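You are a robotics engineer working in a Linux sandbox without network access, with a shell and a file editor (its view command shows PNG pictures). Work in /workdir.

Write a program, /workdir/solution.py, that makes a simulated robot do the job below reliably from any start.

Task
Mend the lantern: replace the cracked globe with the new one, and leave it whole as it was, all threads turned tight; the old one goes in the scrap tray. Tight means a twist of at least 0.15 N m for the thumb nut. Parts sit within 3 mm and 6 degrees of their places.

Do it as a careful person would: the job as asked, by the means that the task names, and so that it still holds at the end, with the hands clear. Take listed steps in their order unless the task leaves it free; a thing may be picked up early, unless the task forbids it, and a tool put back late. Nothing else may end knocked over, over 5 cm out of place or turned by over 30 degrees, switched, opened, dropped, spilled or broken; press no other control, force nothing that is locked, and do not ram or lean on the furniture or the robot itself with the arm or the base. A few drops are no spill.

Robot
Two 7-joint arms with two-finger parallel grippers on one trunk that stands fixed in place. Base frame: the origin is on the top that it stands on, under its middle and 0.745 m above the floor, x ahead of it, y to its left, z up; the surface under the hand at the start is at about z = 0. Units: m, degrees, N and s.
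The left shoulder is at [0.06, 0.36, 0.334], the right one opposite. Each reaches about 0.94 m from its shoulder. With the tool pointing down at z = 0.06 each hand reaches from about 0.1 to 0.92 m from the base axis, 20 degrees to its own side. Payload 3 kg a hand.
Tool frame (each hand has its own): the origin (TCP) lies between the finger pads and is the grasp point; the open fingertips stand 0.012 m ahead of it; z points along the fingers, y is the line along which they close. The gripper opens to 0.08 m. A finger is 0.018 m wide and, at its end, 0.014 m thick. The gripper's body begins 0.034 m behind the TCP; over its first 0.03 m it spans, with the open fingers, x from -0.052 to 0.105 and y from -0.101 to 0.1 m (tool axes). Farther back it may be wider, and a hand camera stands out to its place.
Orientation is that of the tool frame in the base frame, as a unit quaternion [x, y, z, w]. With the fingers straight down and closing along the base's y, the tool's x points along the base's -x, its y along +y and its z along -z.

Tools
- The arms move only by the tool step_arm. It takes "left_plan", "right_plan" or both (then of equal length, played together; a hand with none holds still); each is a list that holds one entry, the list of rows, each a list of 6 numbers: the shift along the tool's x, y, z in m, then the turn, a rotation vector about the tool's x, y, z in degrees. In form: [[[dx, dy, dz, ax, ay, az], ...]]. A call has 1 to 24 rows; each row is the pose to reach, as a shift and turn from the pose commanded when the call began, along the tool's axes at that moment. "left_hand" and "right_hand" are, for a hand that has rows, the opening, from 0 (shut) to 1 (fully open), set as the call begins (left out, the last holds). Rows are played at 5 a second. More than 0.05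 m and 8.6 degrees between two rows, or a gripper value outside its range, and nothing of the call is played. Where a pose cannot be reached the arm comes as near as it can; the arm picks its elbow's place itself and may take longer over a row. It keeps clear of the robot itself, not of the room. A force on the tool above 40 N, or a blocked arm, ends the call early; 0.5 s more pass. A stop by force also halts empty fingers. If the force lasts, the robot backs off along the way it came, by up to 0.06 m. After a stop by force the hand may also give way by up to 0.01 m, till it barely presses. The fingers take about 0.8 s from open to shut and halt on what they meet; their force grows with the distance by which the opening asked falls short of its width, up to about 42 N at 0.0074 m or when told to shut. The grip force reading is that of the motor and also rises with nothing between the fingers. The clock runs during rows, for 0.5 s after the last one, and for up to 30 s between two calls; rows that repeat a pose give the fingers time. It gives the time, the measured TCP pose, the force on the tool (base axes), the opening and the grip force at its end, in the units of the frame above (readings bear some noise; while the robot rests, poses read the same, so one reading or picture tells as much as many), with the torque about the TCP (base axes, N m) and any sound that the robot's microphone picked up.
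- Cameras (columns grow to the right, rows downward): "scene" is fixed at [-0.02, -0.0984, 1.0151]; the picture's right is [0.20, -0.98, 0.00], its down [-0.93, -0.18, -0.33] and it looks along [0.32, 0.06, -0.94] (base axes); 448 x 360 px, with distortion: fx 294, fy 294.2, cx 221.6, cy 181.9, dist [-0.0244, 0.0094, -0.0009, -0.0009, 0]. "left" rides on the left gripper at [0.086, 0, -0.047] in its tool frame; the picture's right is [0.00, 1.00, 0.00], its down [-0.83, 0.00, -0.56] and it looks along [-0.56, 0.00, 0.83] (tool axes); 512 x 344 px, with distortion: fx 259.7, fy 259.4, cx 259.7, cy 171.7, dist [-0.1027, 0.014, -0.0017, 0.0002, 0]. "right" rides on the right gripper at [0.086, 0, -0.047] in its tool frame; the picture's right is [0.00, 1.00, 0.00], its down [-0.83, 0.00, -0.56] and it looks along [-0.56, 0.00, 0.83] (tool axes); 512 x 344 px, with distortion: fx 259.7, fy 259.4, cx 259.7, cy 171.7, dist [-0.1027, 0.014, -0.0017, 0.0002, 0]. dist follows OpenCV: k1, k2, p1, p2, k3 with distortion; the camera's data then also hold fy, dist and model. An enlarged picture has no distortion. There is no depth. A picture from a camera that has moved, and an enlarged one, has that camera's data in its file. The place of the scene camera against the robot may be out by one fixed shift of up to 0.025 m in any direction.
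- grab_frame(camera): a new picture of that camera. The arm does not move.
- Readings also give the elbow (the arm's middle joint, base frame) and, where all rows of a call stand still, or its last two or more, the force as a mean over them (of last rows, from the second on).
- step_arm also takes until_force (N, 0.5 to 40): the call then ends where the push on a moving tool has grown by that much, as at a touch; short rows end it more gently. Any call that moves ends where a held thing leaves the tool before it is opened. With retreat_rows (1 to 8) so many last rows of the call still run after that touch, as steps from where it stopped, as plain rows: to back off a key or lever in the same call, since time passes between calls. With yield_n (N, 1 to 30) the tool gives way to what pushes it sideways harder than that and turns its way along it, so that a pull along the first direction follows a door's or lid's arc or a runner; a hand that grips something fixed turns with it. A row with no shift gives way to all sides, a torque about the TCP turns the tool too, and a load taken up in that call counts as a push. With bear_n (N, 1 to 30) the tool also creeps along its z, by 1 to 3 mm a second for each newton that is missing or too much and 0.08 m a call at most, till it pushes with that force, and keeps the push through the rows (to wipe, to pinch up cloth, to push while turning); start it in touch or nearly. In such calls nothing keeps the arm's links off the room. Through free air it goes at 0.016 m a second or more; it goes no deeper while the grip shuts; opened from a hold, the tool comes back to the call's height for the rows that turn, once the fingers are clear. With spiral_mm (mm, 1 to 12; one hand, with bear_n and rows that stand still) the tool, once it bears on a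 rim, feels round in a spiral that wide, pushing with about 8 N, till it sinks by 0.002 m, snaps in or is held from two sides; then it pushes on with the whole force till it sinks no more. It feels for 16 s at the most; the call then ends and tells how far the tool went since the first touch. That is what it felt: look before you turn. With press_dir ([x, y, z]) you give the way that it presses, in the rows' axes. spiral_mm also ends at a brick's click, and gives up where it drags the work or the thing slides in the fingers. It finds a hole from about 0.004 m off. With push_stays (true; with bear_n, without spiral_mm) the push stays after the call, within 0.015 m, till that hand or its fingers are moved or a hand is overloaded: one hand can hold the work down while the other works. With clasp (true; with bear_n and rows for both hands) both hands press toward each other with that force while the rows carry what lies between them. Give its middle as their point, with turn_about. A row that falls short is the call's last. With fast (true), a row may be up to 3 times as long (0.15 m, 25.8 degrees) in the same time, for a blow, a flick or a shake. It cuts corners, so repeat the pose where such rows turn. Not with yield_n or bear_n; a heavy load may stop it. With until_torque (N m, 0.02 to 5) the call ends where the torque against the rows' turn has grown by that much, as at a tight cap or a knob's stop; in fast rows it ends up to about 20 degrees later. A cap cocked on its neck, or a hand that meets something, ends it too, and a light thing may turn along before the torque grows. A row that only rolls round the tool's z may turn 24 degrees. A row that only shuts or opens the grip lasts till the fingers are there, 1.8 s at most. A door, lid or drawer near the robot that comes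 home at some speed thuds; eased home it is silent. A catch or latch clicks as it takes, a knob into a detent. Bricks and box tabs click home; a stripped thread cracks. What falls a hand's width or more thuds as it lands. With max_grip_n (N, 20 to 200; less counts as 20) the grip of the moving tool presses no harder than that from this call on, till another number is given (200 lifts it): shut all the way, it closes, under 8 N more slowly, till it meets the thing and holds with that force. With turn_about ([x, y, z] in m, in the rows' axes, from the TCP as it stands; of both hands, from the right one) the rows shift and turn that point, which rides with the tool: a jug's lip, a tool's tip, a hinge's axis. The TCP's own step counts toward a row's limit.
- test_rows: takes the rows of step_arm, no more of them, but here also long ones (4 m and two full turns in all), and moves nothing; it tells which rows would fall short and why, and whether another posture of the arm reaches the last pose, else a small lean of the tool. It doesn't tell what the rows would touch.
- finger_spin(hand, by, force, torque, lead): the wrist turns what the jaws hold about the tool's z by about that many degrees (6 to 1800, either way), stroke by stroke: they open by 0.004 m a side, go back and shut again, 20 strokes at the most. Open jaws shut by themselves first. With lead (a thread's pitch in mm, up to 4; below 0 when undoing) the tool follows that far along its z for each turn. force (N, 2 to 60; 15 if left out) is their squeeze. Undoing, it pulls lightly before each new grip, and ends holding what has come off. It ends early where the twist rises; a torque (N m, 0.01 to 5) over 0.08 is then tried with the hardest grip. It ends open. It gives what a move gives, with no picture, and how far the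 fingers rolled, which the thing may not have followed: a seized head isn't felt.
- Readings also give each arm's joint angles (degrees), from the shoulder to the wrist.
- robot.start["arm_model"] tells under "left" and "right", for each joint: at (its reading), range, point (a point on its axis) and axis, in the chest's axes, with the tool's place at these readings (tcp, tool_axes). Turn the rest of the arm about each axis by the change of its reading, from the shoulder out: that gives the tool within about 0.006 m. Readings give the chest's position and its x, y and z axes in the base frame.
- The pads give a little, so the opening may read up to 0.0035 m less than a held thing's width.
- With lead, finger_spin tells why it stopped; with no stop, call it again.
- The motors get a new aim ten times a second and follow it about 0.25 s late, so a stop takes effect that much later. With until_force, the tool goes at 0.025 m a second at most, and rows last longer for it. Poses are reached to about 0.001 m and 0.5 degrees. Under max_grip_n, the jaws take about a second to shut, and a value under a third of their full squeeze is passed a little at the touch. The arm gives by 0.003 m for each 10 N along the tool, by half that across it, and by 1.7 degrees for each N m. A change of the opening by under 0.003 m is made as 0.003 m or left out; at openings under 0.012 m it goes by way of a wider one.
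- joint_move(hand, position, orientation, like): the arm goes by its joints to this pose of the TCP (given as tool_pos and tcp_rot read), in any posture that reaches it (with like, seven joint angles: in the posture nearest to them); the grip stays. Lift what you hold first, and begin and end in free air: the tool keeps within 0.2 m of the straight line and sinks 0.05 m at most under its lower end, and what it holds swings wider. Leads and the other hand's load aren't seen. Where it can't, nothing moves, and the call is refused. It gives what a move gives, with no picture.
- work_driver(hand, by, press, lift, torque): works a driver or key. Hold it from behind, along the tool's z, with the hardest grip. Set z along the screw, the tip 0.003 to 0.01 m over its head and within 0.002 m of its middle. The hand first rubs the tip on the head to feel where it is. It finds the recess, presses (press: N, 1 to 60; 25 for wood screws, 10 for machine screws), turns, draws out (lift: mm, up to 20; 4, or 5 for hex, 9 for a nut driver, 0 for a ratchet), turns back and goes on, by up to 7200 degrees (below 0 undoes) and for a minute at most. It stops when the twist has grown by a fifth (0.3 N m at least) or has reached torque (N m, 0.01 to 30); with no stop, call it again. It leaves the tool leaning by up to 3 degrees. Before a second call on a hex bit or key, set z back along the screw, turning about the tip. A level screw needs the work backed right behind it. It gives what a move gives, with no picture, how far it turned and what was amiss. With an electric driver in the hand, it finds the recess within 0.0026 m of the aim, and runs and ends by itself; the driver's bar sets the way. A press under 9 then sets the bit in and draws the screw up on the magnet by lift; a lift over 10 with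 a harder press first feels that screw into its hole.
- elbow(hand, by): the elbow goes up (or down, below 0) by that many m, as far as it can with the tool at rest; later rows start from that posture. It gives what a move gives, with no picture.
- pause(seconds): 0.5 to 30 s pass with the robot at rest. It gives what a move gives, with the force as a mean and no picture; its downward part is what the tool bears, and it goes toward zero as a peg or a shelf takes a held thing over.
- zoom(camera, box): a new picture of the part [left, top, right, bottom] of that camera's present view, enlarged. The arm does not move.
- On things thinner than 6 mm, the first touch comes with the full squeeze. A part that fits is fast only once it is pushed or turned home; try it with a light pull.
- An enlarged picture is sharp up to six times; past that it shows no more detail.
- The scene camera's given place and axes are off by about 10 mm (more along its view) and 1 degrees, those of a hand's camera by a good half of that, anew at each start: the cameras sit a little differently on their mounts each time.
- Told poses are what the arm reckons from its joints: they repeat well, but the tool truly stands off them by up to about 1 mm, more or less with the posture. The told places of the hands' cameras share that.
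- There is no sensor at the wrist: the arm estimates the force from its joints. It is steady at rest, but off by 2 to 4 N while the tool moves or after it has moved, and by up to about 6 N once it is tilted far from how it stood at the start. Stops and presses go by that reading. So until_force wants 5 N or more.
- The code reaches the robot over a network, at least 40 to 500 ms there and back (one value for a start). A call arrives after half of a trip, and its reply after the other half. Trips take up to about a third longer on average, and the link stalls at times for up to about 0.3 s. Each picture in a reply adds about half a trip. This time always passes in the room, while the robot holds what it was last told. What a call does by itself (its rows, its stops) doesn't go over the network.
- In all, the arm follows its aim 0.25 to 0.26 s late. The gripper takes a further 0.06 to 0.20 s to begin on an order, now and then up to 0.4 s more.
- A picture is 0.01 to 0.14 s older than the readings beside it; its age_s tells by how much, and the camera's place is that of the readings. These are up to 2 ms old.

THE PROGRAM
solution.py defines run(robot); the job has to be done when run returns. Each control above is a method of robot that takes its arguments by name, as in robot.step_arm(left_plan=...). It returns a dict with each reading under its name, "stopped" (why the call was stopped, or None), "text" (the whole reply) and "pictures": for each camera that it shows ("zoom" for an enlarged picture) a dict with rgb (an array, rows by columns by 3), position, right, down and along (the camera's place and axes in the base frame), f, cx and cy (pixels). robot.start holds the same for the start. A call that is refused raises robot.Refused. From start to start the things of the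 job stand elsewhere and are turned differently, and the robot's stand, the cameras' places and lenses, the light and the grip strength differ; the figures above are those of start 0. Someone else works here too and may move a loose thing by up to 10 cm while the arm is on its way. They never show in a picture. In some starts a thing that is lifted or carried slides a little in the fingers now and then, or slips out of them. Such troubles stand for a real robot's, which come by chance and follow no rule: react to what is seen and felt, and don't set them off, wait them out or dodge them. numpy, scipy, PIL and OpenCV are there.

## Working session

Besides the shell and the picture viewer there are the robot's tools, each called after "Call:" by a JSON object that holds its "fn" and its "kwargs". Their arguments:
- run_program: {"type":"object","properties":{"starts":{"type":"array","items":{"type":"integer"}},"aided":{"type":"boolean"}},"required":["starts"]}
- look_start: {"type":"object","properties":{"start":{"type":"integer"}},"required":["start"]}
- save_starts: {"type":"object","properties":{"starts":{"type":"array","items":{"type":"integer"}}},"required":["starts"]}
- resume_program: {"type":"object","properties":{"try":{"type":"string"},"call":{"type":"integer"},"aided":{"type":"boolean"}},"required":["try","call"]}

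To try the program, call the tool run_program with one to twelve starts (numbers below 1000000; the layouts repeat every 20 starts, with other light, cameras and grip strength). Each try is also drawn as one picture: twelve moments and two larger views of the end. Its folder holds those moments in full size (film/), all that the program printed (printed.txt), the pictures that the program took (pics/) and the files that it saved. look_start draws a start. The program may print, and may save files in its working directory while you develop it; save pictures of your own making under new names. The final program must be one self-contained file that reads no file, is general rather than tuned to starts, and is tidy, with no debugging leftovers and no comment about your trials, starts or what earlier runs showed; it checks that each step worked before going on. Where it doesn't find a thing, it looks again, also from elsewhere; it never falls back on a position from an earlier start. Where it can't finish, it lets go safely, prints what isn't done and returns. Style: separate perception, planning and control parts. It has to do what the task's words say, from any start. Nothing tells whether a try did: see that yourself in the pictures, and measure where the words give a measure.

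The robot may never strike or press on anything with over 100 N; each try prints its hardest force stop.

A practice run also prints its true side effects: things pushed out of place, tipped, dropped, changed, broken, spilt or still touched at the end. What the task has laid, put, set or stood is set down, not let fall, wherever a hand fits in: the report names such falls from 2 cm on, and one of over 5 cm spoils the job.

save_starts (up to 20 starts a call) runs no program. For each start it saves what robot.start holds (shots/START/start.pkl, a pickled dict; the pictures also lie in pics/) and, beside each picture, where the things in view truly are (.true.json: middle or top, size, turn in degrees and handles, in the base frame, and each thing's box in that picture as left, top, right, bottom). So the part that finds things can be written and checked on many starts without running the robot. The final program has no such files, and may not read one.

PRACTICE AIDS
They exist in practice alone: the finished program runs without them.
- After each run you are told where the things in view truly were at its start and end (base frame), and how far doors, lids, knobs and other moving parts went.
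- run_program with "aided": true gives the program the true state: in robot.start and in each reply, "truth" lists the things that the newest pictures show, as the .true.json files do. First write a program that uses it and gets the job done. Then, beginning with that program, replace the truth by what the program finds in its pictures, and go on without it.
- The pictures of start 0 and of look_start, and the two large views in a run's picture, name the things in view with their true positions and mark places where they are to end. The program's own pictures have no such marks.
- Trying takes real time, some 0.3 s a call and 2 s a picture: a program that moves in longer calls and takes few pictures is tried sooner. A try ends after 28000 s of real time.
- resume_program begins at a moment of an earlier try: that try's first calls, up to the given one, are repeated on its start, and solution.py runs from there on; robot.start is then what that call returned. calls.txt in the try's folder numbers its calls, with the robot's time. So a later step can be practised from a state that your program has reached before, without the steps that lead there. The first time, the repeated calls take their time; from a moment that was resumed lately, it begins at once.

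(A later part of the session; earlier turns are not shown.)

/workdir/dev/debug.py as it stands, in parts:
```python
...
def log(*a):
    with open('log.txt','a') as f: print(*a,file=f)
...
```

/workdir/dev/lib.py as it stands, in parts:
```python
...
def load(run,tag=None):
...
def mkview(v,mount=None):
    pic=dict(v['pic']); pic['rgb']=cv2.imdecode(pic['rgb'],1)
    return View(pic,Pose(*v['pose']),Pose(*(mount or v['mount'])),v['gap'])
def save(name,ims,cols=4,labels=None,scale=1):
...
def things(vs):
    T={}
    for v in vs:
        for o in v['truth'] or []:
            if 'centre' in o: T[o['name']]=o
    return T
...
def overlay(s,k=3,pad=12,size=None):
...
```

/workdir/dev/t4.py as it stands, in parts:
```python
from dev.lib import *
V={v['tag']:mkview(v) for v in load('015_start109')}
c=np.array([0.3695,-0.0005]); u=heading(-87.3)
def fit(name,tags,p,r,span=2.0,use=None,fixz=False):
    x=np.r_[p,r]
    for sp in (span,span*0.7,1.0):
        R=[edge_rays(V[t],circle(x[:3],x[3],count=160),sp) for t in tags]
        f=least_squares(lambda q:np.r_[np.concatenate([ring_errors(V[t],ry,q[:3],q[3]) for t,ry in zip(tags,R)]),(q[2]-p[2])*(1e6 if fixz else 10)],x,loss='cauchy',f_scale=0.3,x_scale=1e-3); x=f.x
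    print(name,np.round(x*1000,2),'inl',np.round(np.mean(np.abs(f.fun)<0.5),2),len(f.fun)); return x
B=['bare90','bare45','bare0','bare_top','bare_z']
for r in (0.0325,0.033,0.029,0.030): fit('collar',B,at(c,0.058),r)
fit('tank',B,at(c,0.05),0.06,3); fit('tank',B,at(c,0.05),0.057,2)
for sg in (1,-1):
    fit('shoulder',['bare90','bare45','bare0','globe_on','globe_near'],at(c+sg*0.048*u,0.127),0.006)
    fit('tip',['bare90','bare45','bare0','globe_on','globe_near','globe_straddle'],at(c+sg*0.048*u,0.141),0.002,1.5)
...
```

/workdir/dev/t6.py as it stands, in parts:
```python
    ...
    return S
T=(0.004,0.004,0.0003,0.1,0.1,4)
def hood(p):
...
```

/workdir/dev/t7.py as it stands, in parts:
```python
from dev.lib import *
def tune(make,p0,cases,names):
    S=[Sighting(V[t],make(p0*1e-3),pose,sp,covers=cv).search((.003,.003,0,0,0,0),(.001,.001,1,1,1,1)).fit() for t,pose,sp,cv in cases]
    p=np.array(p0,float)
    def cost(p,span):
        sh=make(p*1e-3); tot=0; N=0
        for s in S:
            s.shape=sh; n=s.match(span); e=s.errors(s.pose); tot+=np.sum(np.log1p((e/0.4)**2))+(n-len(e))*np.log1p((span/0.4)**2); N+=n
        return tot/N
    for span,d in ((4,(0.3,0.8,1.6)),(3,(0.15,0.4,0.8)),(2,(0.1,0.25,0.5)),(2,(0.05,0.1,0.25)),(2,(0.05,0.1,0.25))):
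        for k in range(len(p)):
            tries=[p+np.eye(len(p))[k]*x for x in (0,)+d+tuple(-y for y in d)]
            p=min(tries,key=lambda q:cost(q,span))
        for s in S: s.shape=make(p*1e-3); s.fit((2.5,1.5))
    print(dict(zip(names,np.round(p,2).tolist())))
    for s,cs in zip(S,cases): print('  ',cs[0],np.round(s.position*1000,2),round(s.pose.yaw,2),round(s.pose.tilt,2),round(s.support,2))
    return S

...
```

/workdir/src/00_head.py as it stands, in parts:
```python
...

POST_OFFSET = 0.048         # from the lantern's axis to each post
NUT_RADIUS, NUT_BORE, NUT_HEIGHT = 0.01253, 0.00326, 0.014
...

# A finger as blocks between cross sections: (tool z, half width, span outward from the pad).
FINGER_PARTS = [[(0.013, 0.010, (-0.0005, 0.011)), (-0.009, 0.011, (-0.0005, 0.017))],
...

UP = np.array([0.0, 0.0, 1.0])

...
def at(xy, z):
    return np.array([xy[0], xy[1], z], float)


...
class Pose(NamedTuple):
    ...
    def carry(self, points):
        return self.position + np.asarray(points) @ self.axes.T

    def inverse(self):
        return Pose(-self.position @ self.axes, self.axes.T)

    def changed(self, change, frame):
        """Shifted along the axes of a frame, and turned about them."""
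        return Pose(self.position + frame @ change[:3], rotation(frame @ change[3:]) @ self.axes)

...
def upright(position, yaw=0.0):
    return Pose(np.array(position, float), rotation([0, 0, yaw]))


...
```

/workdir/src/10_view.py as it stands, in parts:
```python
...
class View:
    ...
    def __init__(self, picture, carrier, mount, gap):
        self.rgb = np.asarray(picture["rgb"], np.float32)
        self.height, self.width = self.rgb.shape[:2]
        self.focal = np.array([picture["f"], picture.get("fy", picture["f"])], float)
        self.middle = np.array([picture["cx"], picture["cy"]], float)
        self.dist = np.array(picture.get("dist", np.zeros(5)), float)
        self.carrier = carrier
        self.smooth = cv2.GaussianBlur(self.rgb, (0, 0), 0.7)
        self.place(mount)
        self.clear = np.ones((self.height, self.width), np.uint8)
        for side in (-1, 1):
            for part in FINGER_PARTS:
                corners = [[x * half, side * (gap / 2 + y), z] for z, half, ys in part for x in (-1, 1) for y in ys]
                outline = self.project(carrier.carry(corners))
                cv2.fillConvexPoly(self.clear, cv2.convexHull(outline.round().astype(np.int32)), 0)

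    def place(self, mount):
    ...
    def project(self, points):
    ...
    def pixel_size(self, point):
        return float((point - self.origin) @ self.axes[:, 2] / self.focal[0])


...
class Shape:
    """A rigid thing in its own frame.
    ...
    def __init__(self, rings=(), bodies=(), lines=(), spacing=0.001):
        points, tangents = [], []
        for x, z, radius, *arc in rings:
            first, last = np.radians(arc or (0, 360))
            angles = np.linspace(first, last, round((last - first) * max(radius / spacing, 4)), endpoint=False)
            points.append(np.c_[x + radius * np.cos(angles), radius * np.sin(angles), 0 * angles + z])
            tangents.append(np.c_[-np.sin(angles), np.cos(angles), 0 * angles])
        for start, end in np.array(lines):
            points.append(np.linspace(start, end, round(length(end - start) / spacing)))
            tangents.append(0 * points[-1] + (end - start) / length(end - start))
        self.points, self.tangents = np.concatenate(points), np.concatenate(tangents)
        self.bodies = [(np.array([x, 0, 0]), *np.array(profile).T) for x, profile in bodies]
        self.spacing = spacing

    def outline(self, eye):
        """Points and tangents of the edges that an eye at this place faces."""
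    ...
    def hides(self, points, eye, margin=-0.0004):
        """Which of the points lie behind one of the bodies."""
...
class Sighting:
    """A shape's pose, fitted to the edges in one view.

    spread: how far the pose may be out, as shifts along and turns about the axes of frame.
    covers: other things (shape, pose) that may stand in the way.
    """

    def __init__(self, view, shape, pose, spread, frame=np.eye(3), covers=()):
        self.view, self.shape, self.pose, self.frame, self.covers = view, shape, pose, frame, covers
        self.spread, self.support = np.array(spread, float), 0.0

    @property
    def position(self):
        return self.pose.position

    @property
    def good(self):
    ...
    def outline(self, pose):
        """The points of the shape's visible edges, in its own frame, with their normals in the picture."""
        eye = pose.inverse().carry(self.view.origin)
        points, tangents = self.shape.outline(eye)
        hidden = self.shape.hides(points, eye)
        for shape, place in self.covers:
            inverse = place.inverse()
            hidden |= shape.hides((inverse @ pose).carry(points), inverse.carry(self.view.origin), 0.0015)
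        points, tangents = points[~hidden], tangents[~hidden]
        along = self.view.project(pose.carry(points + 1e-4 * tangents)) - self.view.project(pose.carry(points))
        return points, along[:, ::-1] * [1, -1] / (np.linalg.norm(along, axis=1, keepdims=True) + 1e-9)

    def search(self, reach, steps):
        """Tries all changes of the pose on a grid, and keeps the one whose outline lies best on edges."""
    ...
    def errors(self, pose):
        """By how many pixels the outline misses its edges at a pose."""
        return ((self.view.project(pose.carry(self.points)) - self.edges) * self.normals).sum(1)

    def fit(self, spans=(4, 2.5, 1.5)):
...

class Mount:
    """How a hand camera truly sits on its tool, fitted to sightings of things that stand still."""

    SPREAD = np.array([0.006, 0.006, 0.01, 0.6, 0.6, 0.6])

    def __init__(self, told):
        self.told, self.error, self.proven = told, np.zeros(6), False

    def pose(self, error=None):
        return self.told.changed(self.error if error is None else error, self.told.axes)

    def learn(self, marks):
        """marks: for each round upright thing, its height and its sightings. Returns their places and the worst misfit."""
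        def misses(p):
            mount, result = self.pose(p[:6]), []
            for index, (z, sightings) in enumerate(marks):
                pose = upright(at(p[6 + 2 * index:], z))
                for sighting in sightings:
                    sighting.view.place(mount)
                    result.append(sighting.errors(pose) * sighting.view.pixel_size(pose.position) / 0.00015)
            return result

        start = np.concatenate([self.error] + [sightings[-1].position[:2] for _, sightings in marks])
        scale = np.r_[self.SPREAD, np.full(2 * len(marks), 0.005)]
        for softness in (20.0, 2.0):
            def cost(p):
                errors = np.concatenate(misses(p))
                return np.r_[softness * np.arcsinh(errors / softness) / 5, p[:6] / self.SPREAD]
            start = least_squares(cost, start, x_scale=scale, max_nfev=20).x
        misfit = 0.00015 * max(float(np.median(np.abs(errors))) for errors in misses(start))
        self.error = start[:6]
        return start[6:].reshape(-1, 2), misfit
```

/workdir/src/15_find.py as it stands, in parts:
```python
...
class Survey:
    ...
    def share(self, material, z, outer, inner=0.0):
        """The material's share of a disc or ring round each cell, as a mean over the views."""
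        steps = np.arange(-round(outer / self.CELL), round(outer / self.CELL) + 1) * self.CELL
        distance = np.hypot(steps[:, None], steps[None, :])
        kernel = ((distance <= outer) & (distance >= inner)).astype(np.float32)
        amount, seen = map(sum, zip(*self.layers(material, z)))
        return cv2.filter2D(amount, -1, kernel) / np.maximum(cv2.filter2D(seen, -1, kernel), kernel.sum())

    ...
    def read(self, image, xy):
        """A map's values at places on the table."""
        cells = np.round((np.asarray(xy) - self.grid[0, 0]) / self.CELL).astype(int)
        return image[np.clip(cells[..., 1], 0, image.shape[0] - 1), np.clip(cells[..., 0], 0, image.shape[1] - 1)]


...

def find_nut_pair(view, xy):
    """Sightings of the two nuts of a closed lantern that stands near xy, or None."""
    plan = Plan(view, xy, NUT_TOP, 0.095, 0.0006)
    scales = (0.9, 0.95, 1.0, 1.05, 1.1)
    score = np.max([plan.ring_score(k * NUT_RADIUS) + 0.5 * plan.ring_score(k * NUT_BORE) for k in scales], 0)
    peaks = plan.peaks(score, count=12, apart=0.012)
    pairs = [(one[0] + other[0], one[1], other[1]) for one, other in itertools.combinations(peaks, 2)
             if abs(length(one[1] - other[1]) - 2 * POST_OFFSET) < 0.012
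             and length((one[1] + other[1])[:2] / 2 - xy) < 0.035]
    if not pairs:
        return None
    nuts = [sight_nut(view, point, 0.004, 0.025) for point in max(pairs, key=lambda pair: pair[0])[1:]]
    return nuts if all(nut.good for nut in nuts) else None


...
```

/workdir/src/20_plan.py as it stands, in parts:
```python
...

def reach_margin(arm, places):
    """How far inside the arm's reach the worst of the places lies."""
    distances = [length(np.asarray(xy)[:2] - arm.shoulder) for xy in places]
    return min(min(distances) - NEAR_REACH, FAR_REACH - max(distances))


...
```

View /workdir/my/a.png

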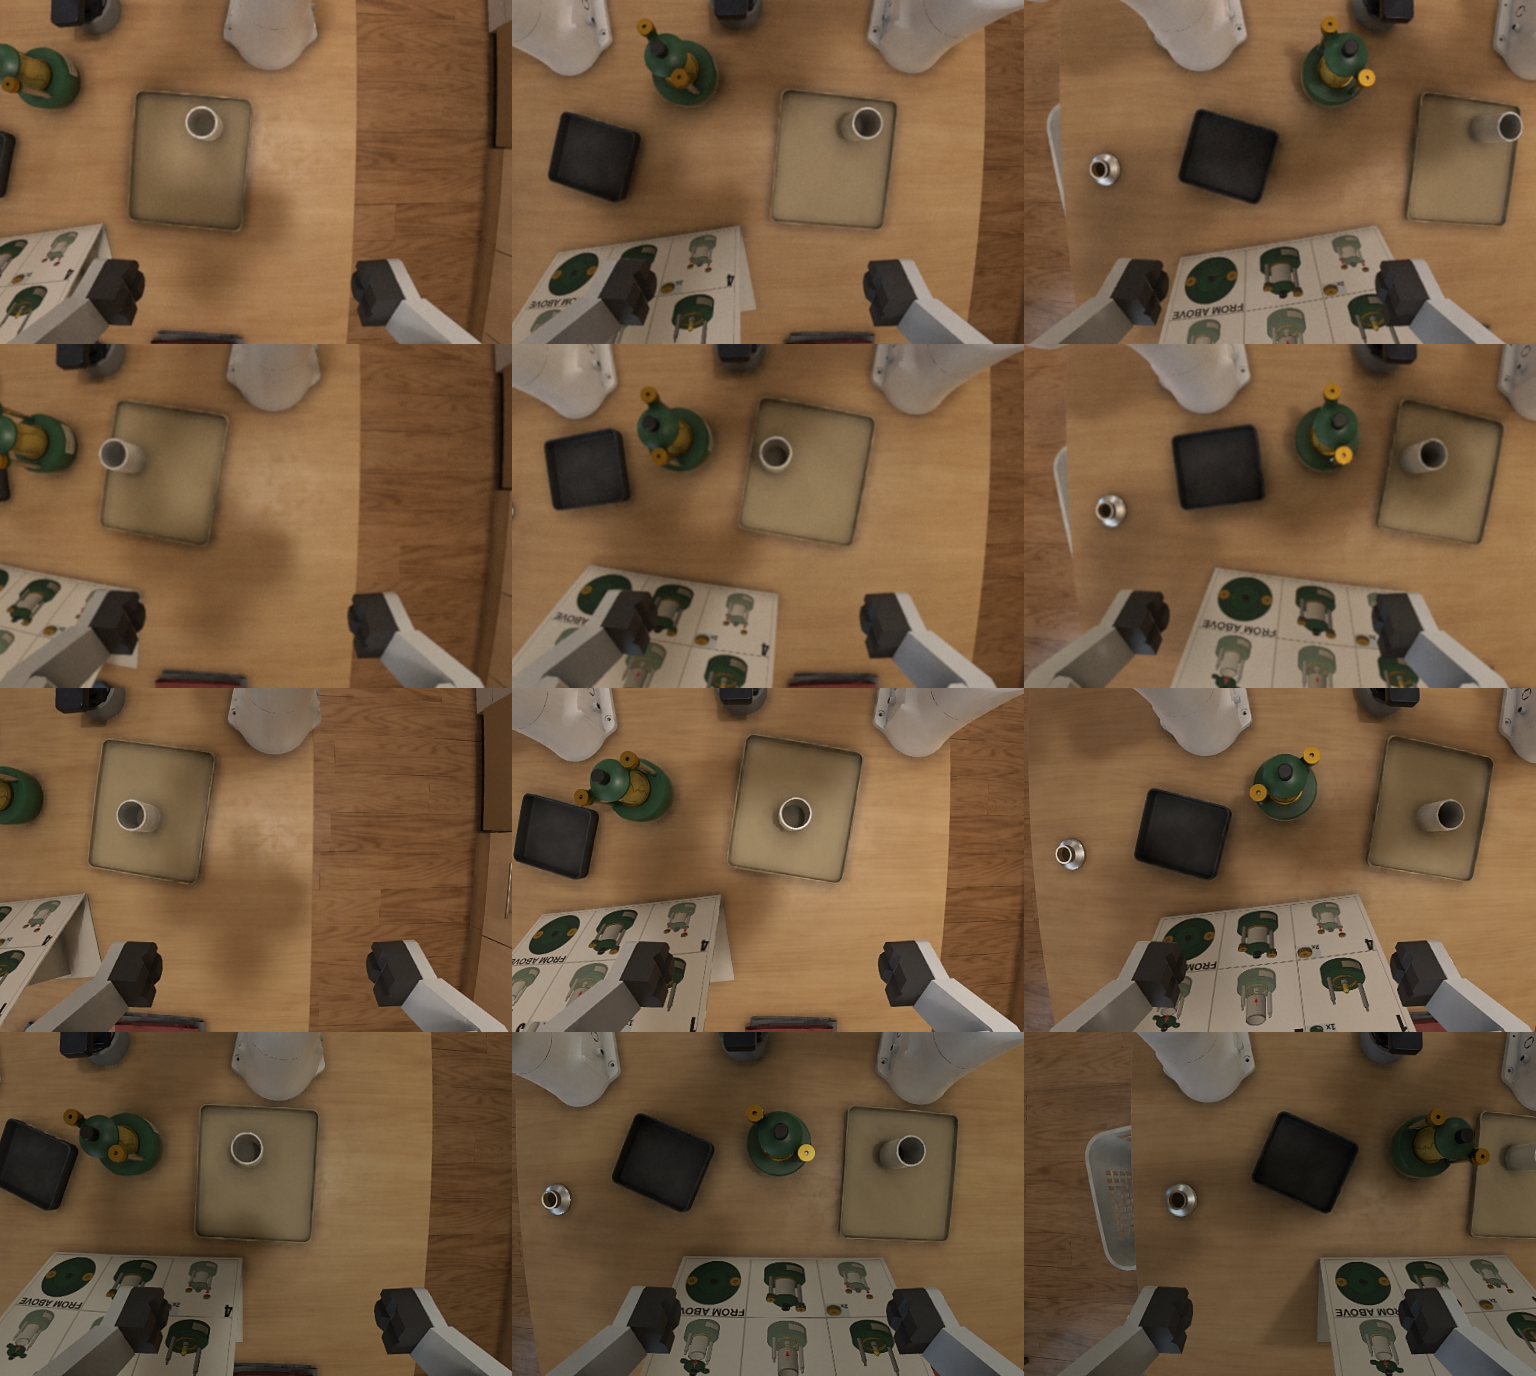

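```bash
cd /workdir && python3 - <<'EOF'
import json,glob,numpy as np
for s in range(20):
    T={}
    for f in glob.glob(f'shots/{s}/pics/*.true.json'):
        for o in json.load(open(f))['things']: T[o['name']]=o
    l=T['leaflet']; c=np.array(T['lantern base']['centre'][:2]); y=np.radians(l['yaw']); n=np.array([-np.sin(y),np.cos(y)]); t=np.array([np.cos(y),np.sin(y)])
    d=c-l['centre'][:2]
    print(s,l['centre'],l['size'],l['yaw'],'lantern to ridge',round(abs(d@n),3),'along',round(d@t,2), T.get('small tier',{}).get('centre'),T.get('small tier',{}).get('size'),T.get('parts tray'))
EOF
```

```text
0 [0.579, -0.187, 0.133] [0.42, 0.193, 0.265] -80.0 lantern to ridge 0.41 along -0.16 [0.33, -0.57, 0.013] [0.072, 0.072, 0.025] None
1 [0.573, 0.054, 0.133] [0.42, 0.193, 0.265] -89.0 lantern to ridge 0.428 along 0.01 None None {'name': 'parts tray', 'centre': [0.307, 0.268, 0.008], 'size': [0.24, 0.27, 0.015], 'yaw': -86.0, 'tilt': 0, 'foot_top_z': [0.0, 0.015], 'box': [129, -25, 308, 91]}
2 [0.575, 0.03, 0.133] [0.42, 0.193, 0.265] -90.0 lantern to ridge 0.193 along 0.03 [0.33, -0.47, 0.013] [0.072, 0.072, 0.025] None
3 [0.575, -0.146, 0.133] [0.42, 0.193, 0.265] -98.0 lantern to ridge 0.381 along 0.02 [0.33, -0.57, 0.013] [0.072, 0.072, 0.025] None
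4 [0.537, -0.245, 0.133] [0.42, 0.193, 0.265] -83.0 lantern to ridge 0.323 along -0.09 [0.33, -0.67, 0.013] [0.072, 0.072, 0.025] None
5 [0.575, 0.03, 0.133] [0.42, 0.193, 0.265] -90.0 lantern to ridge 0.22 along 0.04 [0.33, -0.47, 0.013] [0.072, 0.072, 0.025] {'name': 'parts tray', 'centre': [0.316, 0.253, 0.008], 'size': [0.24, 0.27, 0.015], 'yaw': -93.0, 'tilt': 0, 'foot_top_z': [0.0, 0.015], 'box': [184, -24, 361, 51]}
6 [0.575, 0.03, 0.133] [0.42, 0.193, 0.265] -90.0 lantern to ridge 0.265 along 0.03 None None {'name': 'parts tray', 'centre': [0.327, 0.242, 0.008], 'size': [0.24, 0.27, 0.015], 'yaw': -90.0, 'tilt': 0, 'foot_top_z': [0.0, 0.015]}
7 [0.547, 0.077, 0.133] [0.42, 0.193, 0.265] -90.0 lantern to ridge 0.323 along 0.01 None None {'name': 'parts tray', 'centre': [0.28, 0.316, 0.008], 'size': [0.24, 0.27, 0.015], 'yaw': -93.0, 'tilt': 0, 'foot_top_z': [0.0, 0.015], 'box': [28, -25, 233, 38]}
8 [0.576, -0.055, 0.133] [0.42, 0.193, 0.265] -94.0 lantern to ridge 0.319 along -0.04 None None {'name': 'parts tray', 'centre': [0.297, 0.299, 0.008], 'size': [0.24, 0.27, 0.015], 'yaw': -95.0, 'tilt': 0, 'foot_top_z': [0.0, 0.015], 'box': [193, -24, 368, 56]}
9 [0.575, 0.03, 0.133] [0.42, 0.193, 0.265] -90.0 lantern to ridge 0.202 along 0.03 None None None
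10 [0.571, -0.094, 0.133] [0.42, 0.193, 0.265] -89.0 lantern to ridge 0.347 along -0.0 [0.33, -0.57, 0.013] [0.072, 0.072, 0.025] None
11 [0.575, 0.08, 0.133] [0.42, 0.193, 0.265] -90.0 lantern to ridge 0.307 along -0.01 None None None
12 [0.538, -0.159, 0.133] [0.42, 0.193, 0.265] -88.0 lantern to ridge 0.344 along -0.07 [0.28, -0.57, 0.013] [0.072, 0.072, 0.025] None
13 [0.543, -0.058, 0.133] [0.42, 0.193, 0.265] -90.0 lantern to ridge 0.251 along -0.0 [0.33, -0.57, 0.013] [0.072, 0.072, 0.025] {'name': 'parts tray', 'centre': [0.269, 0.188, 0.008], 'size': [0.24, 0.27, 0.015], 'yaw': -80.0, 'tilt': 0, 'foot_top_z': [0.0, 0.015], 'box': [298, -25, 493, 35]}
14 [0.567, -0.044, 0.133] [0.42, 0.193, 0.265] -90.0 lantern to ridge 0.207 along 0.05 [0.33, -0.57, 0.013] [0.072, 0.072, 0.025] {'name': 'parts tray', 'centre': [0.263, 0.157, 0.008], 'size': [0.24, 0.27, 0.015], 'yaw': -101.0, 'tilt': 0, 'foot_top_z': [0.0, 0.015]}
15 [0.575, -0.02, 0.133] [0.42, 0.193, 0.265] -90.0 lantern to ridge 0.241 along -0.01 None None None
16 [0.549, -0.103, 0.133] [0.42, 0.193, 0.265] -85.0 lantern to ridge 0.288 along -0.09 None None None
17 [0.557, -0.036, 0.133] [0.42, 0.193, 0.265] -94.0 lantern to ridge 0.295 along 0.11 [0.33, -0.57, 0.013] [0.072, 0.072, 0.025] {'name': 'parts tray', 'centre': [0.288, 0.2, 0.008], 'size': [0.24, 0.27, 0.015], 'yaw': -92.0, 'tilt': 0, 'foot_top_z': [0.0, 0.015], 'box': [279, -25, 459, 34]}
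18 [0.574, 0.077, 0.133] [0.42, 0.193, 0.265] -90.0 lantern to ridge 0.261 along 0.03 None None {'name': 'parts tray', 'centre': [0.311, 0.274, 0.008], 'size': [0.24, 0.27, 0.015], 'yaw': -87.0, 'tilt': 0, 'foot_top_z': [0.0, 0.015], 'box': [119, -25, 306, 21]}
19 [0.586, -0.136, 0.133] [0.42, 0.193, 0.265] -86.0 lantern to ridge 0.345 along -0.09 None None None
```

```bash
cd /workdir
python3 - <<'EOF'
h=open('src/00_head.py').read()
a=h.index('POST_OFFSET ='); b=h.index('# A finger as')
h=h[:a]+'''POSTS = (0.048, -0.048)             # where the two posts stand, along the lantern's x axis
TANK_RADIUS, STUD_TOP = 0.06, 0.141
NUT_RADIUS, NUT_BORE, NUT_WHEEL, NUT_HEIGHT = 0.01253, 0.0032, 0.010, 0.014
NUT_TOP = 0.146                     # top of a tight nut
THREAD_PITCH, THREAD_LENGTH = 0.001, 0.006
TIGHT = 0.15                        # N m
DOME_RADIUS, KNOB_RADIUS, HOOD_HEIGHT, HOOD_TOP = 0.034, 0.0109, 0.041, 0.163
GLOBE_RADIUS, GLOBE_BORE, GLOBE_HEIGHT, GLOBE_TOP = 0.028, 0.0246, 0.075, 0.127
SCRAP_SIZE, SCRAP_RIM, TRAY_FLOOR = np.array([0.17, 0.15]), 0.03, 0.004

'''+h[b:]
h=h.replace("UP = np.array","FINGERTIP, PALM = 0.012, 0.034      # ahead of the TCP and behind it\n\nUP = np.array")
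open('src/00_head.py','w').write(h)

s=open('src/10_view.py').read()
s=s.replace('''                outline = self.project(carrier.carry(corners))
                cv2.fillConvexPoly(self.clear, cv2.convexHull(outline.round().astype(np.int32)), 0)
''','''                self.block(carrier.carry(corners))

    def block(self, corners):
        """Leaves out the part of the picture that a convex thing covers."""
        cv2.fillConvexPoly(self.clear, cv2.convexHull(self.project(corners).round().astype(np.int32)), 0)
''')
s=s.replace('''        points, tangents = [], []
        for x, z, radius, *arc in rings:''','''        self.rings, self.profiles, points, tangents = list(rings), list(bodies), [], []
        for x, z, radius, *arc in rings:''')
a=s.index('class Mount:')
s=s[:a]+'''class Mount:
    """How a hand camera truly sits on its tool."""

    SPREAD = np.array([0.006, 0.006, 0.01, 0.6, 0.6, 0.6])

    def __init__(self, told):
        self.told, self.error, self.proven = told, np.zeros(6), False

    def pose(self, error=None):
        return self.told.changed(self.error if error is None else error, self.told.axes)

    def learn(self, sightings, guess, doubt):
        """Fits the mount to sightings of a thing at rest, whose height is known to within doubt.

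        Returns the thing's pose and the worst view's misfit.
        """
        spread = np.r_[self.SPREAD, 0.05, 0.05, doubt, 0.02, 0.02, 5.0]

        def misses(p):
            pose, result = guess.changed(p[6:], np.eye(3)), []
            for sighting in sightings:
                sighting.view.place(self.pose(p[:6]))
                result.append(sighting.errors(pose) * sighting.view.pixel_size(pose.position))
            return result

        def cost(p, softness):
            return np.r_[softness * np.arcsinh(np.concatenate(misses(p * spread)) / softness) / 0.001, p]

        values = np.r_[self.error, np.zeros(6)] / spread
        for softness in (0.003, 0.0003):
            values = least_squares(cost, values, args=(softness,), max_nfev=20).x
        values *= spread
        self.error = values[:6]
        return guess.changed(values[6:], np.eye(3)), max(float(np.median(np.abs(errors))) for errors in misses(values))
'''
open('src/10_view.py','w').write(s)
EOF
cat > src/12_shapes.py <<'EOF'


# A part's shape has its origin in the middle of its top, the base's in the middle of its foot.
NUT_FACE = Shape(rings=[(0, 0, NUT_RADIUS), (0, 0, NUT_BORE)], spacing=0.00065)
NUT_SHAPE = Shape(rings=NUT_FACE.rings + [(0, -NUT_WHEEL, NUT_RADIUS)],
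                  bodies=[(0, [(-NUT_WHEEL, NUT_RADIUS), (0, NUT_RADIUS)])], spacing=0.00065)
GLOBE_SHAPE = Shape(rings=[(0, 0, GLOBE_BORE), (0, -0.001, GLOBE_RADIUS), (0, 0.001 - GLOBE_HEIGHT, GLOBE_RADIUS)],
                    bodies=[(0, [(0.001 - GLOBE_HEIGHT, GLOBE_RADIUS), (-0.001, GLOBE_RADIUS)])], spacing=0.0015)
HOOD_SHAPE = Shape(
    rings=[(x, z, 0.011, outward - 130, outward + 130) for x, outward in zip(POSTS, (0, 180)) for z in (-0.031, -0.036)]
    + [(x, -0.031, 0.0036) for x in POSTS] + [(0, -0.036, DOME_RADIUS, first, first + 140) for first in (20, 200)]
    + [(0, -0.002, KNOB_RADIUS), (0, 0, 0.009)],
    bodies=[(0, [(0.0203 * math.sin(angle) - 0.036, DOME_RADIUS * math.cos(angle)) for angle in np.linspace(0, 1.2, 9)]),
            (0, [(-0.017, KNOB_RADIUS), (-0.002, KNOB_RADIUS), (0, 0.009)])]
    + [(x, [(-0.036, 0.011), (-0.031, 0.011)]) for x in POSTS],
    lines=[((x * 0.034, y, -0.031), (x * 0.04, y, -0.031)) for x in (-1, 1) for y in (-0.0089, 0.0089)])
BASE_SHAPE = Shape(
    rings=[(0, 0.059, 0.033), (0, 0.059, 0.0302), (0, 0.0475, 0.0594)]
    + [(x, z, radius) for x in POSTS for z, radius in ((0.127, 0.0059), (STUD_TOP, 0.002))],
    bodies=[(x, [(low, radius), (high, radius)]) for x in POSTS for low, high, radius in ((0.056, 0.127, 0.0059), (0.127, 0.1395, 0.003))])


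class Kind(NamedTuple):
    """What parts of one kind share."""
    shape: Shape
    height: float
    radius: float       # of its footprint
    width: float        # between the fingers that hold it
    grip: float         # TCP over its top when it is held
    opening: float
    squeeze: float      # N
    round: bool


NUT = Kind(NUT_SHAPE, NUT_HEIGHT, NUT_RADIUS, 0.024, 0.001, 0.036, 200, True)
HOOD = Kind(HOOD_SHAPE, HOOD_HEIGHT, 0.059, 0.021, -0.003, 0.04, 200, False)
GLOBE = Kind(GLOBE_SHAPE, GLOBE_HEIGHT, GLOBE_RADIUS, 0.056, -0.011, 0.074, 20, True)


class Part:
    """A part of the lantern, with what is known of it."""

    def __init__(self, name, kind, material, x, top):
        self.name, self.kind, self.shape, self.material = name, kind, kind.shape, material
        self.seat = np.array([x, 0, top])   # its top's place on the lantern
        self.rise = 0.0                     # of a nut, up its thread
        self.pose = None                    # where it stands while it is loose
        self.in_hand = None                 # its pose in the tool's frame while it is held
        self.yaw = None                     # of the tool that set it down


class Lantern:
    """The base, with the parts that are on it."""

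    name = "lantern"

    def __init__(self, parts):
        self.pose, self.parts = None, list(parts)

    def place(self, part):
        return self.pose @ upright(part.seat + UP * part.rise)

    def posts(self):
        return self.pose.carry([[x, 0, STUD_TOP] for x in POSTS])

    @property
    def shape(self):
        """The base and its nuts; the other parts have play, and count as covers."""
        rings, bodies = list(BASE_SHAPE.rings), list(BASE_SHAPE.profiles)
        for part in self.parts:
            if part.kind is NUT:
                x, top = part.seat[0], part.seat[2] + part.rise
                rings += [(x, top + z, radius) for _, z, radius in NUT_SHAPE.rings]
                bodies.append((x, [(top - NUT_WHEEL, NUT_RADIUS), (top, NUT_RADIUS)]))
        return Shape(rings, bodies)

    @property
    def covers(self):
        """The shapes that hide parts of the base, with their poses in its frame."""
        return [(part.shape, upright(part.seat)) for part in self.parts if part.kind is not NUT]
EOF
python3 - <<'EOF'
s=open('/workdir/src/10_view.py').read()
s=s.replace('''    covers: other things (shape, pose) that may stand in the way.
    """

    def __init__(self, view, shape, pose, spread, frame=np.eye(3), covers=()):
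        self.view, self.shape, self.pose, self.frame, self.covers = view, shape, pose, frame, covers''','''    covers: things (shape, pose in this shape's frame) that hide parts of it.
    """

    def __init__(self, view, shape, pose, spread, frame=np.eye(3), covers=()):
        self.view, self.shape, self.pose, self.frame, self.covers = view, shape, pose, frame, covers''')
s=s.replace('''            hidden |= shape.hides((inverse @ pose).carry(points), inverse.carry(self.view.origin), 0.0015)''','''            hidden |= shape.hides(inverse.carry(points), inverse.carry(eye), 0.0012)''')
open('/workdir/src/10_view.py','w').write(s)
f=open('/workdir/src/15_find.py').read()
a=f.index('def find_nut_pair')
f=f[:a]+'''def sight(view, shape, guess, reach, rise=0.0, turn=0.0, lean=0.15, covers=()):
    """Finds a thing at rest whose place may be out by reach, its height by rise and its yaw by turn."""
    step = max(1.5 * view.pixel_size(guess.position), reach / 10, 0.0006)
    spread = (0.003, 0.003, max(rise, 0.0004), lean, lean, 3.0 if turn else 0.0)
    sighting = Sighting(view, shape, guess, spread, covers=covers)
    sighting.search((reach, reach, rise, 0, 0, turn), (step, step, 2.5 * step, 1, 1, math.degrees(step / POSTS[0])))
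    return sighting.fit(sorted({max(4.0, step / view.pixel_size(guess.position)), 4.0, 2.5, 1.5}, reverse=True))


def sight_held(view, part):
    """Finds a part between the fingers; it may have slid and swung about the line along which they close."""
    spin = 0 if part.kind.round else 1
    sighting = Sighting(view, part.shape, view.carrier @ part.in_hand, (0.002, 0.0005, 0.003, 0.3, 3.0, 3.0 * spin), view.carrier.axes)
    return sighting.search((0.006, 0, 0.012, 0, 12, 6 * spin), (0.001, 1, 0.001, 1, 1.5, 1.5)).fit()
'''
open('/workdir/src/15_find.py','w').write(f)
EOF
cat > dev/t5.py <<'EOF'
from dev.lib import *
import time
ims=[]
for r in ('014_start109','014_start101','014_start104'):
    vs=load(r); T=things(vs[:5]); b=T['lantern base']; c=np.array(b['centre'][:2])
    L=Lantern([Part('n',NUT,'',x,NUT_TOP) for x in POSTS]+[Part('h',HOOD,'',0,HOOD_TOP),Part('g',GLOBE,'',0,GLOBE_TOP)])
    f=[v for v in vs if v['tag']=='find'][0]; M=Mount(Pose(*f['mount'])); t=time.time()
    s=sight(mkview(f),L.shape,upright(at(c+[0.008,-0.006],0),20),0.03,0.015,90,1.5,L.covers); print(r,c,b['yaw'],s.position,s.pose.yaw,s.pose.tilt,s.support,time.time()-t)
    S=[s]; ims.append(overlay(s,size=(500,340)))
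    pose,mis=M.learn(S,upright(at(s.position,0),s.pose.yaw),1e-4); print('  ',M.error,pose.position,pose.yaw,mis)
    for v in [v for v in vs if v['tag']=='calibrate']:
        s=sight(mkview(v,M.pose()),L.shape,pose,0.015,0.005,3,1.0,L.covers); S.append(s); ims.append(overlay(s,size=(500,340)))
        pose,mis=M.learn(S,pose,1e-4); print('  ',round(s.support,2),M.error,pose.position,pose.yaw,mis)
    print('old',[l.strip() for l in open(f'runs/{r}/log.txt') if l.startswith('calibrated')])
    for v in [v for v in vs if v['tag']=='nut'][:3]:
        s=sight(mkview(v,M.pose()),NUT_FACE,upright(v['pose'][0]*[1,1,0]+[0,0,0.146]),0.004,0.002); print('   nut',s.position,s.support)
save('my/a.png',ims,3)
EOF
python3 -m dev.t5
```

```text
Traceback (most recent call last):
  File "/workdir/dev/t5.py", line 6, in <module>
    L=Lantern([Part('n',NUT,'',x,NUT_TOP) for x in POSTS]+[Part('h',HOOD,'',0,HOOD_TOP),Part('g',GLOBE,'',0,GLOBE_TOP)])
  File "<string>", line 602, in __init__
TypeError: float() argument must be a string or a real number, not 'Part'
```

```bash
cd /workdir && python3 - <<'EOF'
s=open('src/20_plan.py').read()
a=s.index('class Lantern'); b=s.index('def reach_margin')
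open('src/20_plan.py','w').write(s[:a]+s[b:])
EOF
python3 -m dev.t5
```

```text
014_start109 [ 0.373 -0.001] -92.0 [ 0.3705 -0.0039  0.0029] 87.46019002388027 0.28585254301542806 0.868421052631579 2.2584710121154785
   [-0.     -0.0007  0.0028  0.2514  0.1237  0.0849] [ 0.3714 -0.0034  0.    ] 87.4471538221852 0.000146841720073721
   0.83 [ 0.0006 -0.0016  0.0018  0.3934  0.207   0.0897] [ 0.3724 -0.0015  0.    ] 87.32090652652104 0.00019715348878483397
   0.85 [ 0.0009 -0.0016  0.0017  0.3921  0.0444  0.2431] [ 0.3723 -0.0015  0.    ] 87.18675730332015 0.00021248770701883795
old ['calibrated [ 0.0016 -0.0012  0.002   0.5354 -0.2271  0.4021] [[ 0.3698 -0.0493]']
   nut [ 0.3702 -0.0493  0.146 ] 0.75
   nut [ 0.3701 -0.0492  0.1459] 0.7697368421052632
   nut [ 0.3699 -0.0494  0.1462] 0.7960526315789473
014_start101 [0.145 0.04 ] -111.0 [0.1434 0.038  0.0069] 68.61903392179279 0.05113955838261746 0.8781431334622823 2.3193047046661377
   [ 0.     -0.0018  0.0072  0.0231 -0.0347 -0.0236] [0.1419 0.036  0.    ] 68.62250728555628 0.00012420729138064375
   0.87 [ 0.0005 -0.0056  0.0045  0.1055 -0.0258 -0.0293] [0.1449 0.04   0.    ] 68.47294753990589 0.00019195830294271884
   0.84 [-0.0003 -0.0053  0.0047  0.1594  0.2601 -0.3625] [0.1446 0.0401 0.    ] 68.98482292365047 0.00020335406165497878
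old ['calibrated [ 0.0005 -0.0047  0.0049  0.3736 -0.1107 -0.1017] [[ 0.127  -0.0043]']
   nut [ 0.1277 -0.0046  0.1459] 0.7828947368421053
   nut [ 0.1275 -0.0045  0.1459] 0.7960526315789473
   nut [ 0.1274 -0.0044  0.1461] 0.8157894736842105
014_start104 [ 0.206 -0.2  ] -55.0 [ 0.209  -0.1977  0.0015] -55.15677105725644 0.31150368532286715 0.75139146567718 2.298358678817749
   [ 0.     -0.0005  0.002  -0.3489 -0.0737 -0.0506] [ 0.2072 -0.1997  0.    ] -55.165062138261355 0.00024504569228140993
   0.86 [-0.0023  0.0004  0.0026 -0.474   0.0039 -0.0137] [ 0.2047 -0.2001  0.    ] -55.25119448344825 0.0002803713563450758
   0.87 [-0.0018  0.0002  0.0022 -0.3816  0.4475 -0.6021] [ 0.2063 -0.1999  0.    ] -54.465344826465724 0.00032266562487307866
old ['calibrated [-0.0008  0.0006  0.0022 -0.233  -0.0052 -0.1807] [[ 0.1787 -0.1606]']
   nut [ 0.1793 -0.1607  0.146 ] 0.7828947368421053
   nut [ 0.1795 -0.1605  0.1458] 0.7960526315789473
   nut [ 0.1793 -0.1605  0.1461] 0.7894736842105263
```

View /workdir/my/a.png

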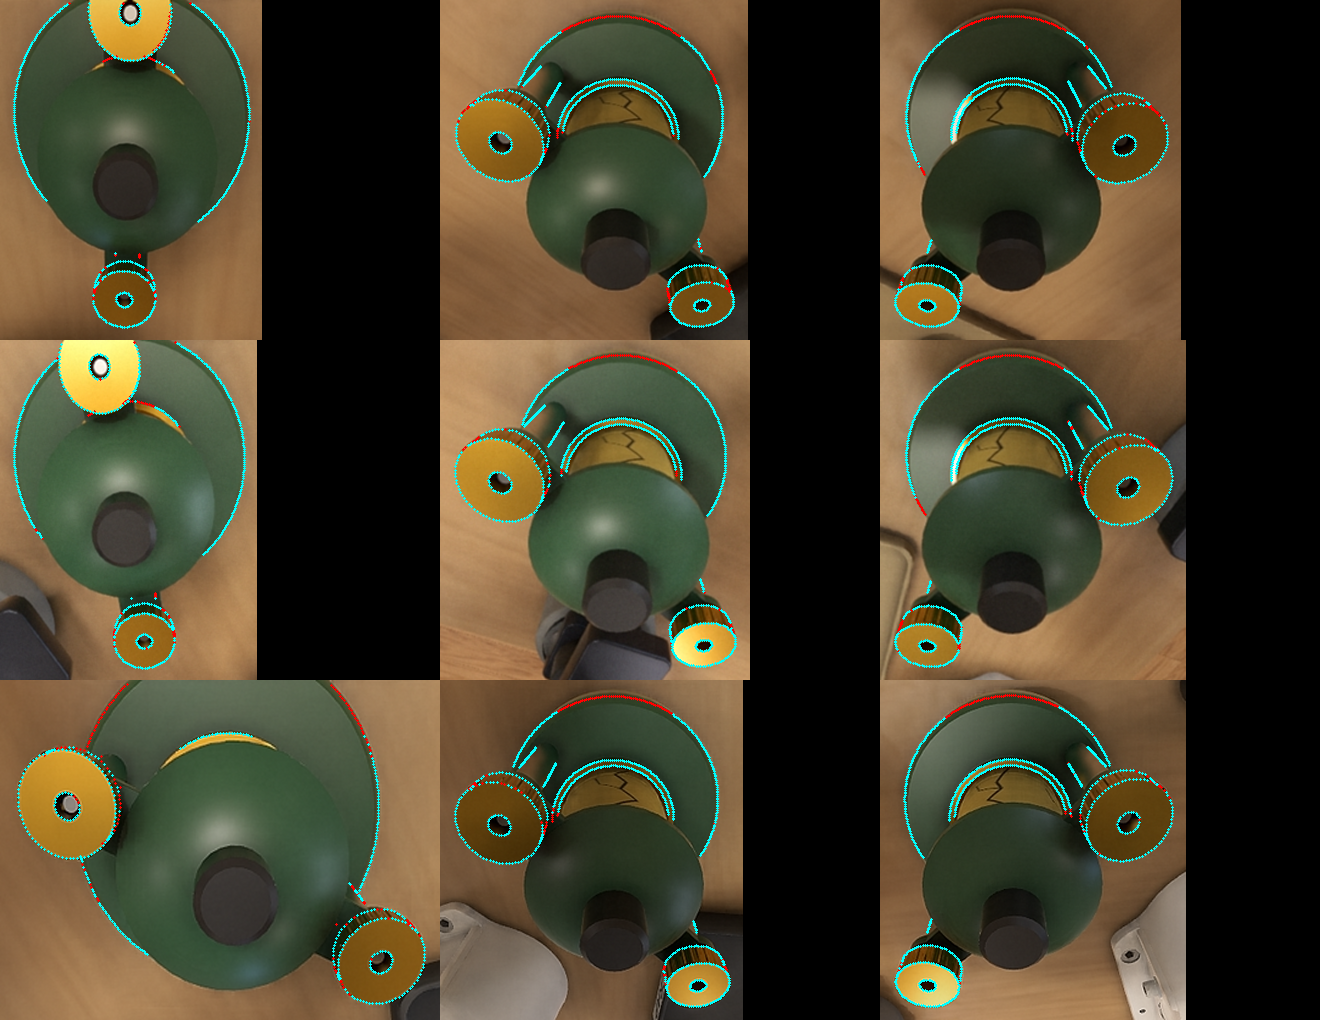

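```bash
cd /workdir && sed -i 's/0.01253, 0.0032, 0.010/0.01253, 0.00325, 0.010/' src/00_head.py && python3 - <<'EOF'
s=open('dev/t6.py').read()
a=s.index('def tune'); b=s.index('T=(0.004')
open('dev/t7.py','w').write('from dev.lib import *\n'+s[a:b]+'''
V={v['tag']:mkview(v) for v in load('015_start109')}
c=np.array([0.369,-0.0006]); line=-87.8
T=(0.004,0.004,0.0003,0.1,0.1,4)
def base(p):
    cz,co,ci,tz,tr,bz,br,sr,pr,ur,uz,tip=p
    return Shape(rings=[(0,cz,co),(0,cz,ci),(0,tz,tr),(0,bz,br)]+[(x,z,r) for x in POSTS for z,r in ((0.127,sr),(0.141,tip))],
      bodies=[(0,[(bz,br),(tz,tr)])]+[(x,[(lo,r),(hi,r)]) for x in POSTS for lo,hi,r in ((0.056,0.127,pr),(0.127,uz,ur))])
G=[(GLOBE_SHAPE,upright([0,0,0.127]))]; H=G+[(HOOD_SHAPE,upright([0,0,0.163]))]
cases=[(t,upright(at(c,0),line),T,cv) for ts,cv in ((('bare90','bare45','bare0','bare_top','bare_z'),()),(('globe_on','globe_near','globe_straddle'),G),(('hood_on','hood_near','hood_straddle'),H)) for t in ts]
S=tune(base,np.array([59,33,30.2,47.5,59.4,3,60,5.9,5.9,3,139.5,2]),cases,'cz co ci tz tr bz br sr pr ur uz tip'.split())
save('my/a.png',[overlay(s,size=(380,300)) for s in S],4)
''')
EOF
python3 -m dev.t7
```

```text
{'cz': 59.15, 'co': 32.95, 'ci': 30.3, 'tz': 47.3, 'tr': 59.5, 'bz': 6.25, 'br': 59.6, 'sr': 5.95, 'pr': 5.85, 'ur': 3.0, 'uz': 137.55, 'tip': 2.0}
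   bare90 [368.84  -0.54  -0.19] -87.88 0.21 0.91
   bare45 [368.88  -0.73  -0.2 ] -87.75 0.15 0.89
   bare0 [369.28  -0.42   0.05] -87.88 0.15 0.79
   bare_top [368.86  -0.61   0.02] -87.96 0.34 0.84
   bare_z [369.59  -0.77   0.12] -87.95 0.06 0.8
   globe_on [369.23  -0.4   -0.48] -87.77 0.29 0.89
   globe_near [368.82  -0.3   -0.23] -87.87 0.17 0.74
   globe_straddle [368.8   -0.79  -0.12] -88.01 0.05 0.65
   hood_on [369.06  -0.93  -0.32] -87.56 0.12 0.79
   hood_near [369.33  -0.58  -0.49] -87.82 0.18 0.77
   hood_straddle [369.67  -0.59  -0.26] -87.81 0.2 0.79
```

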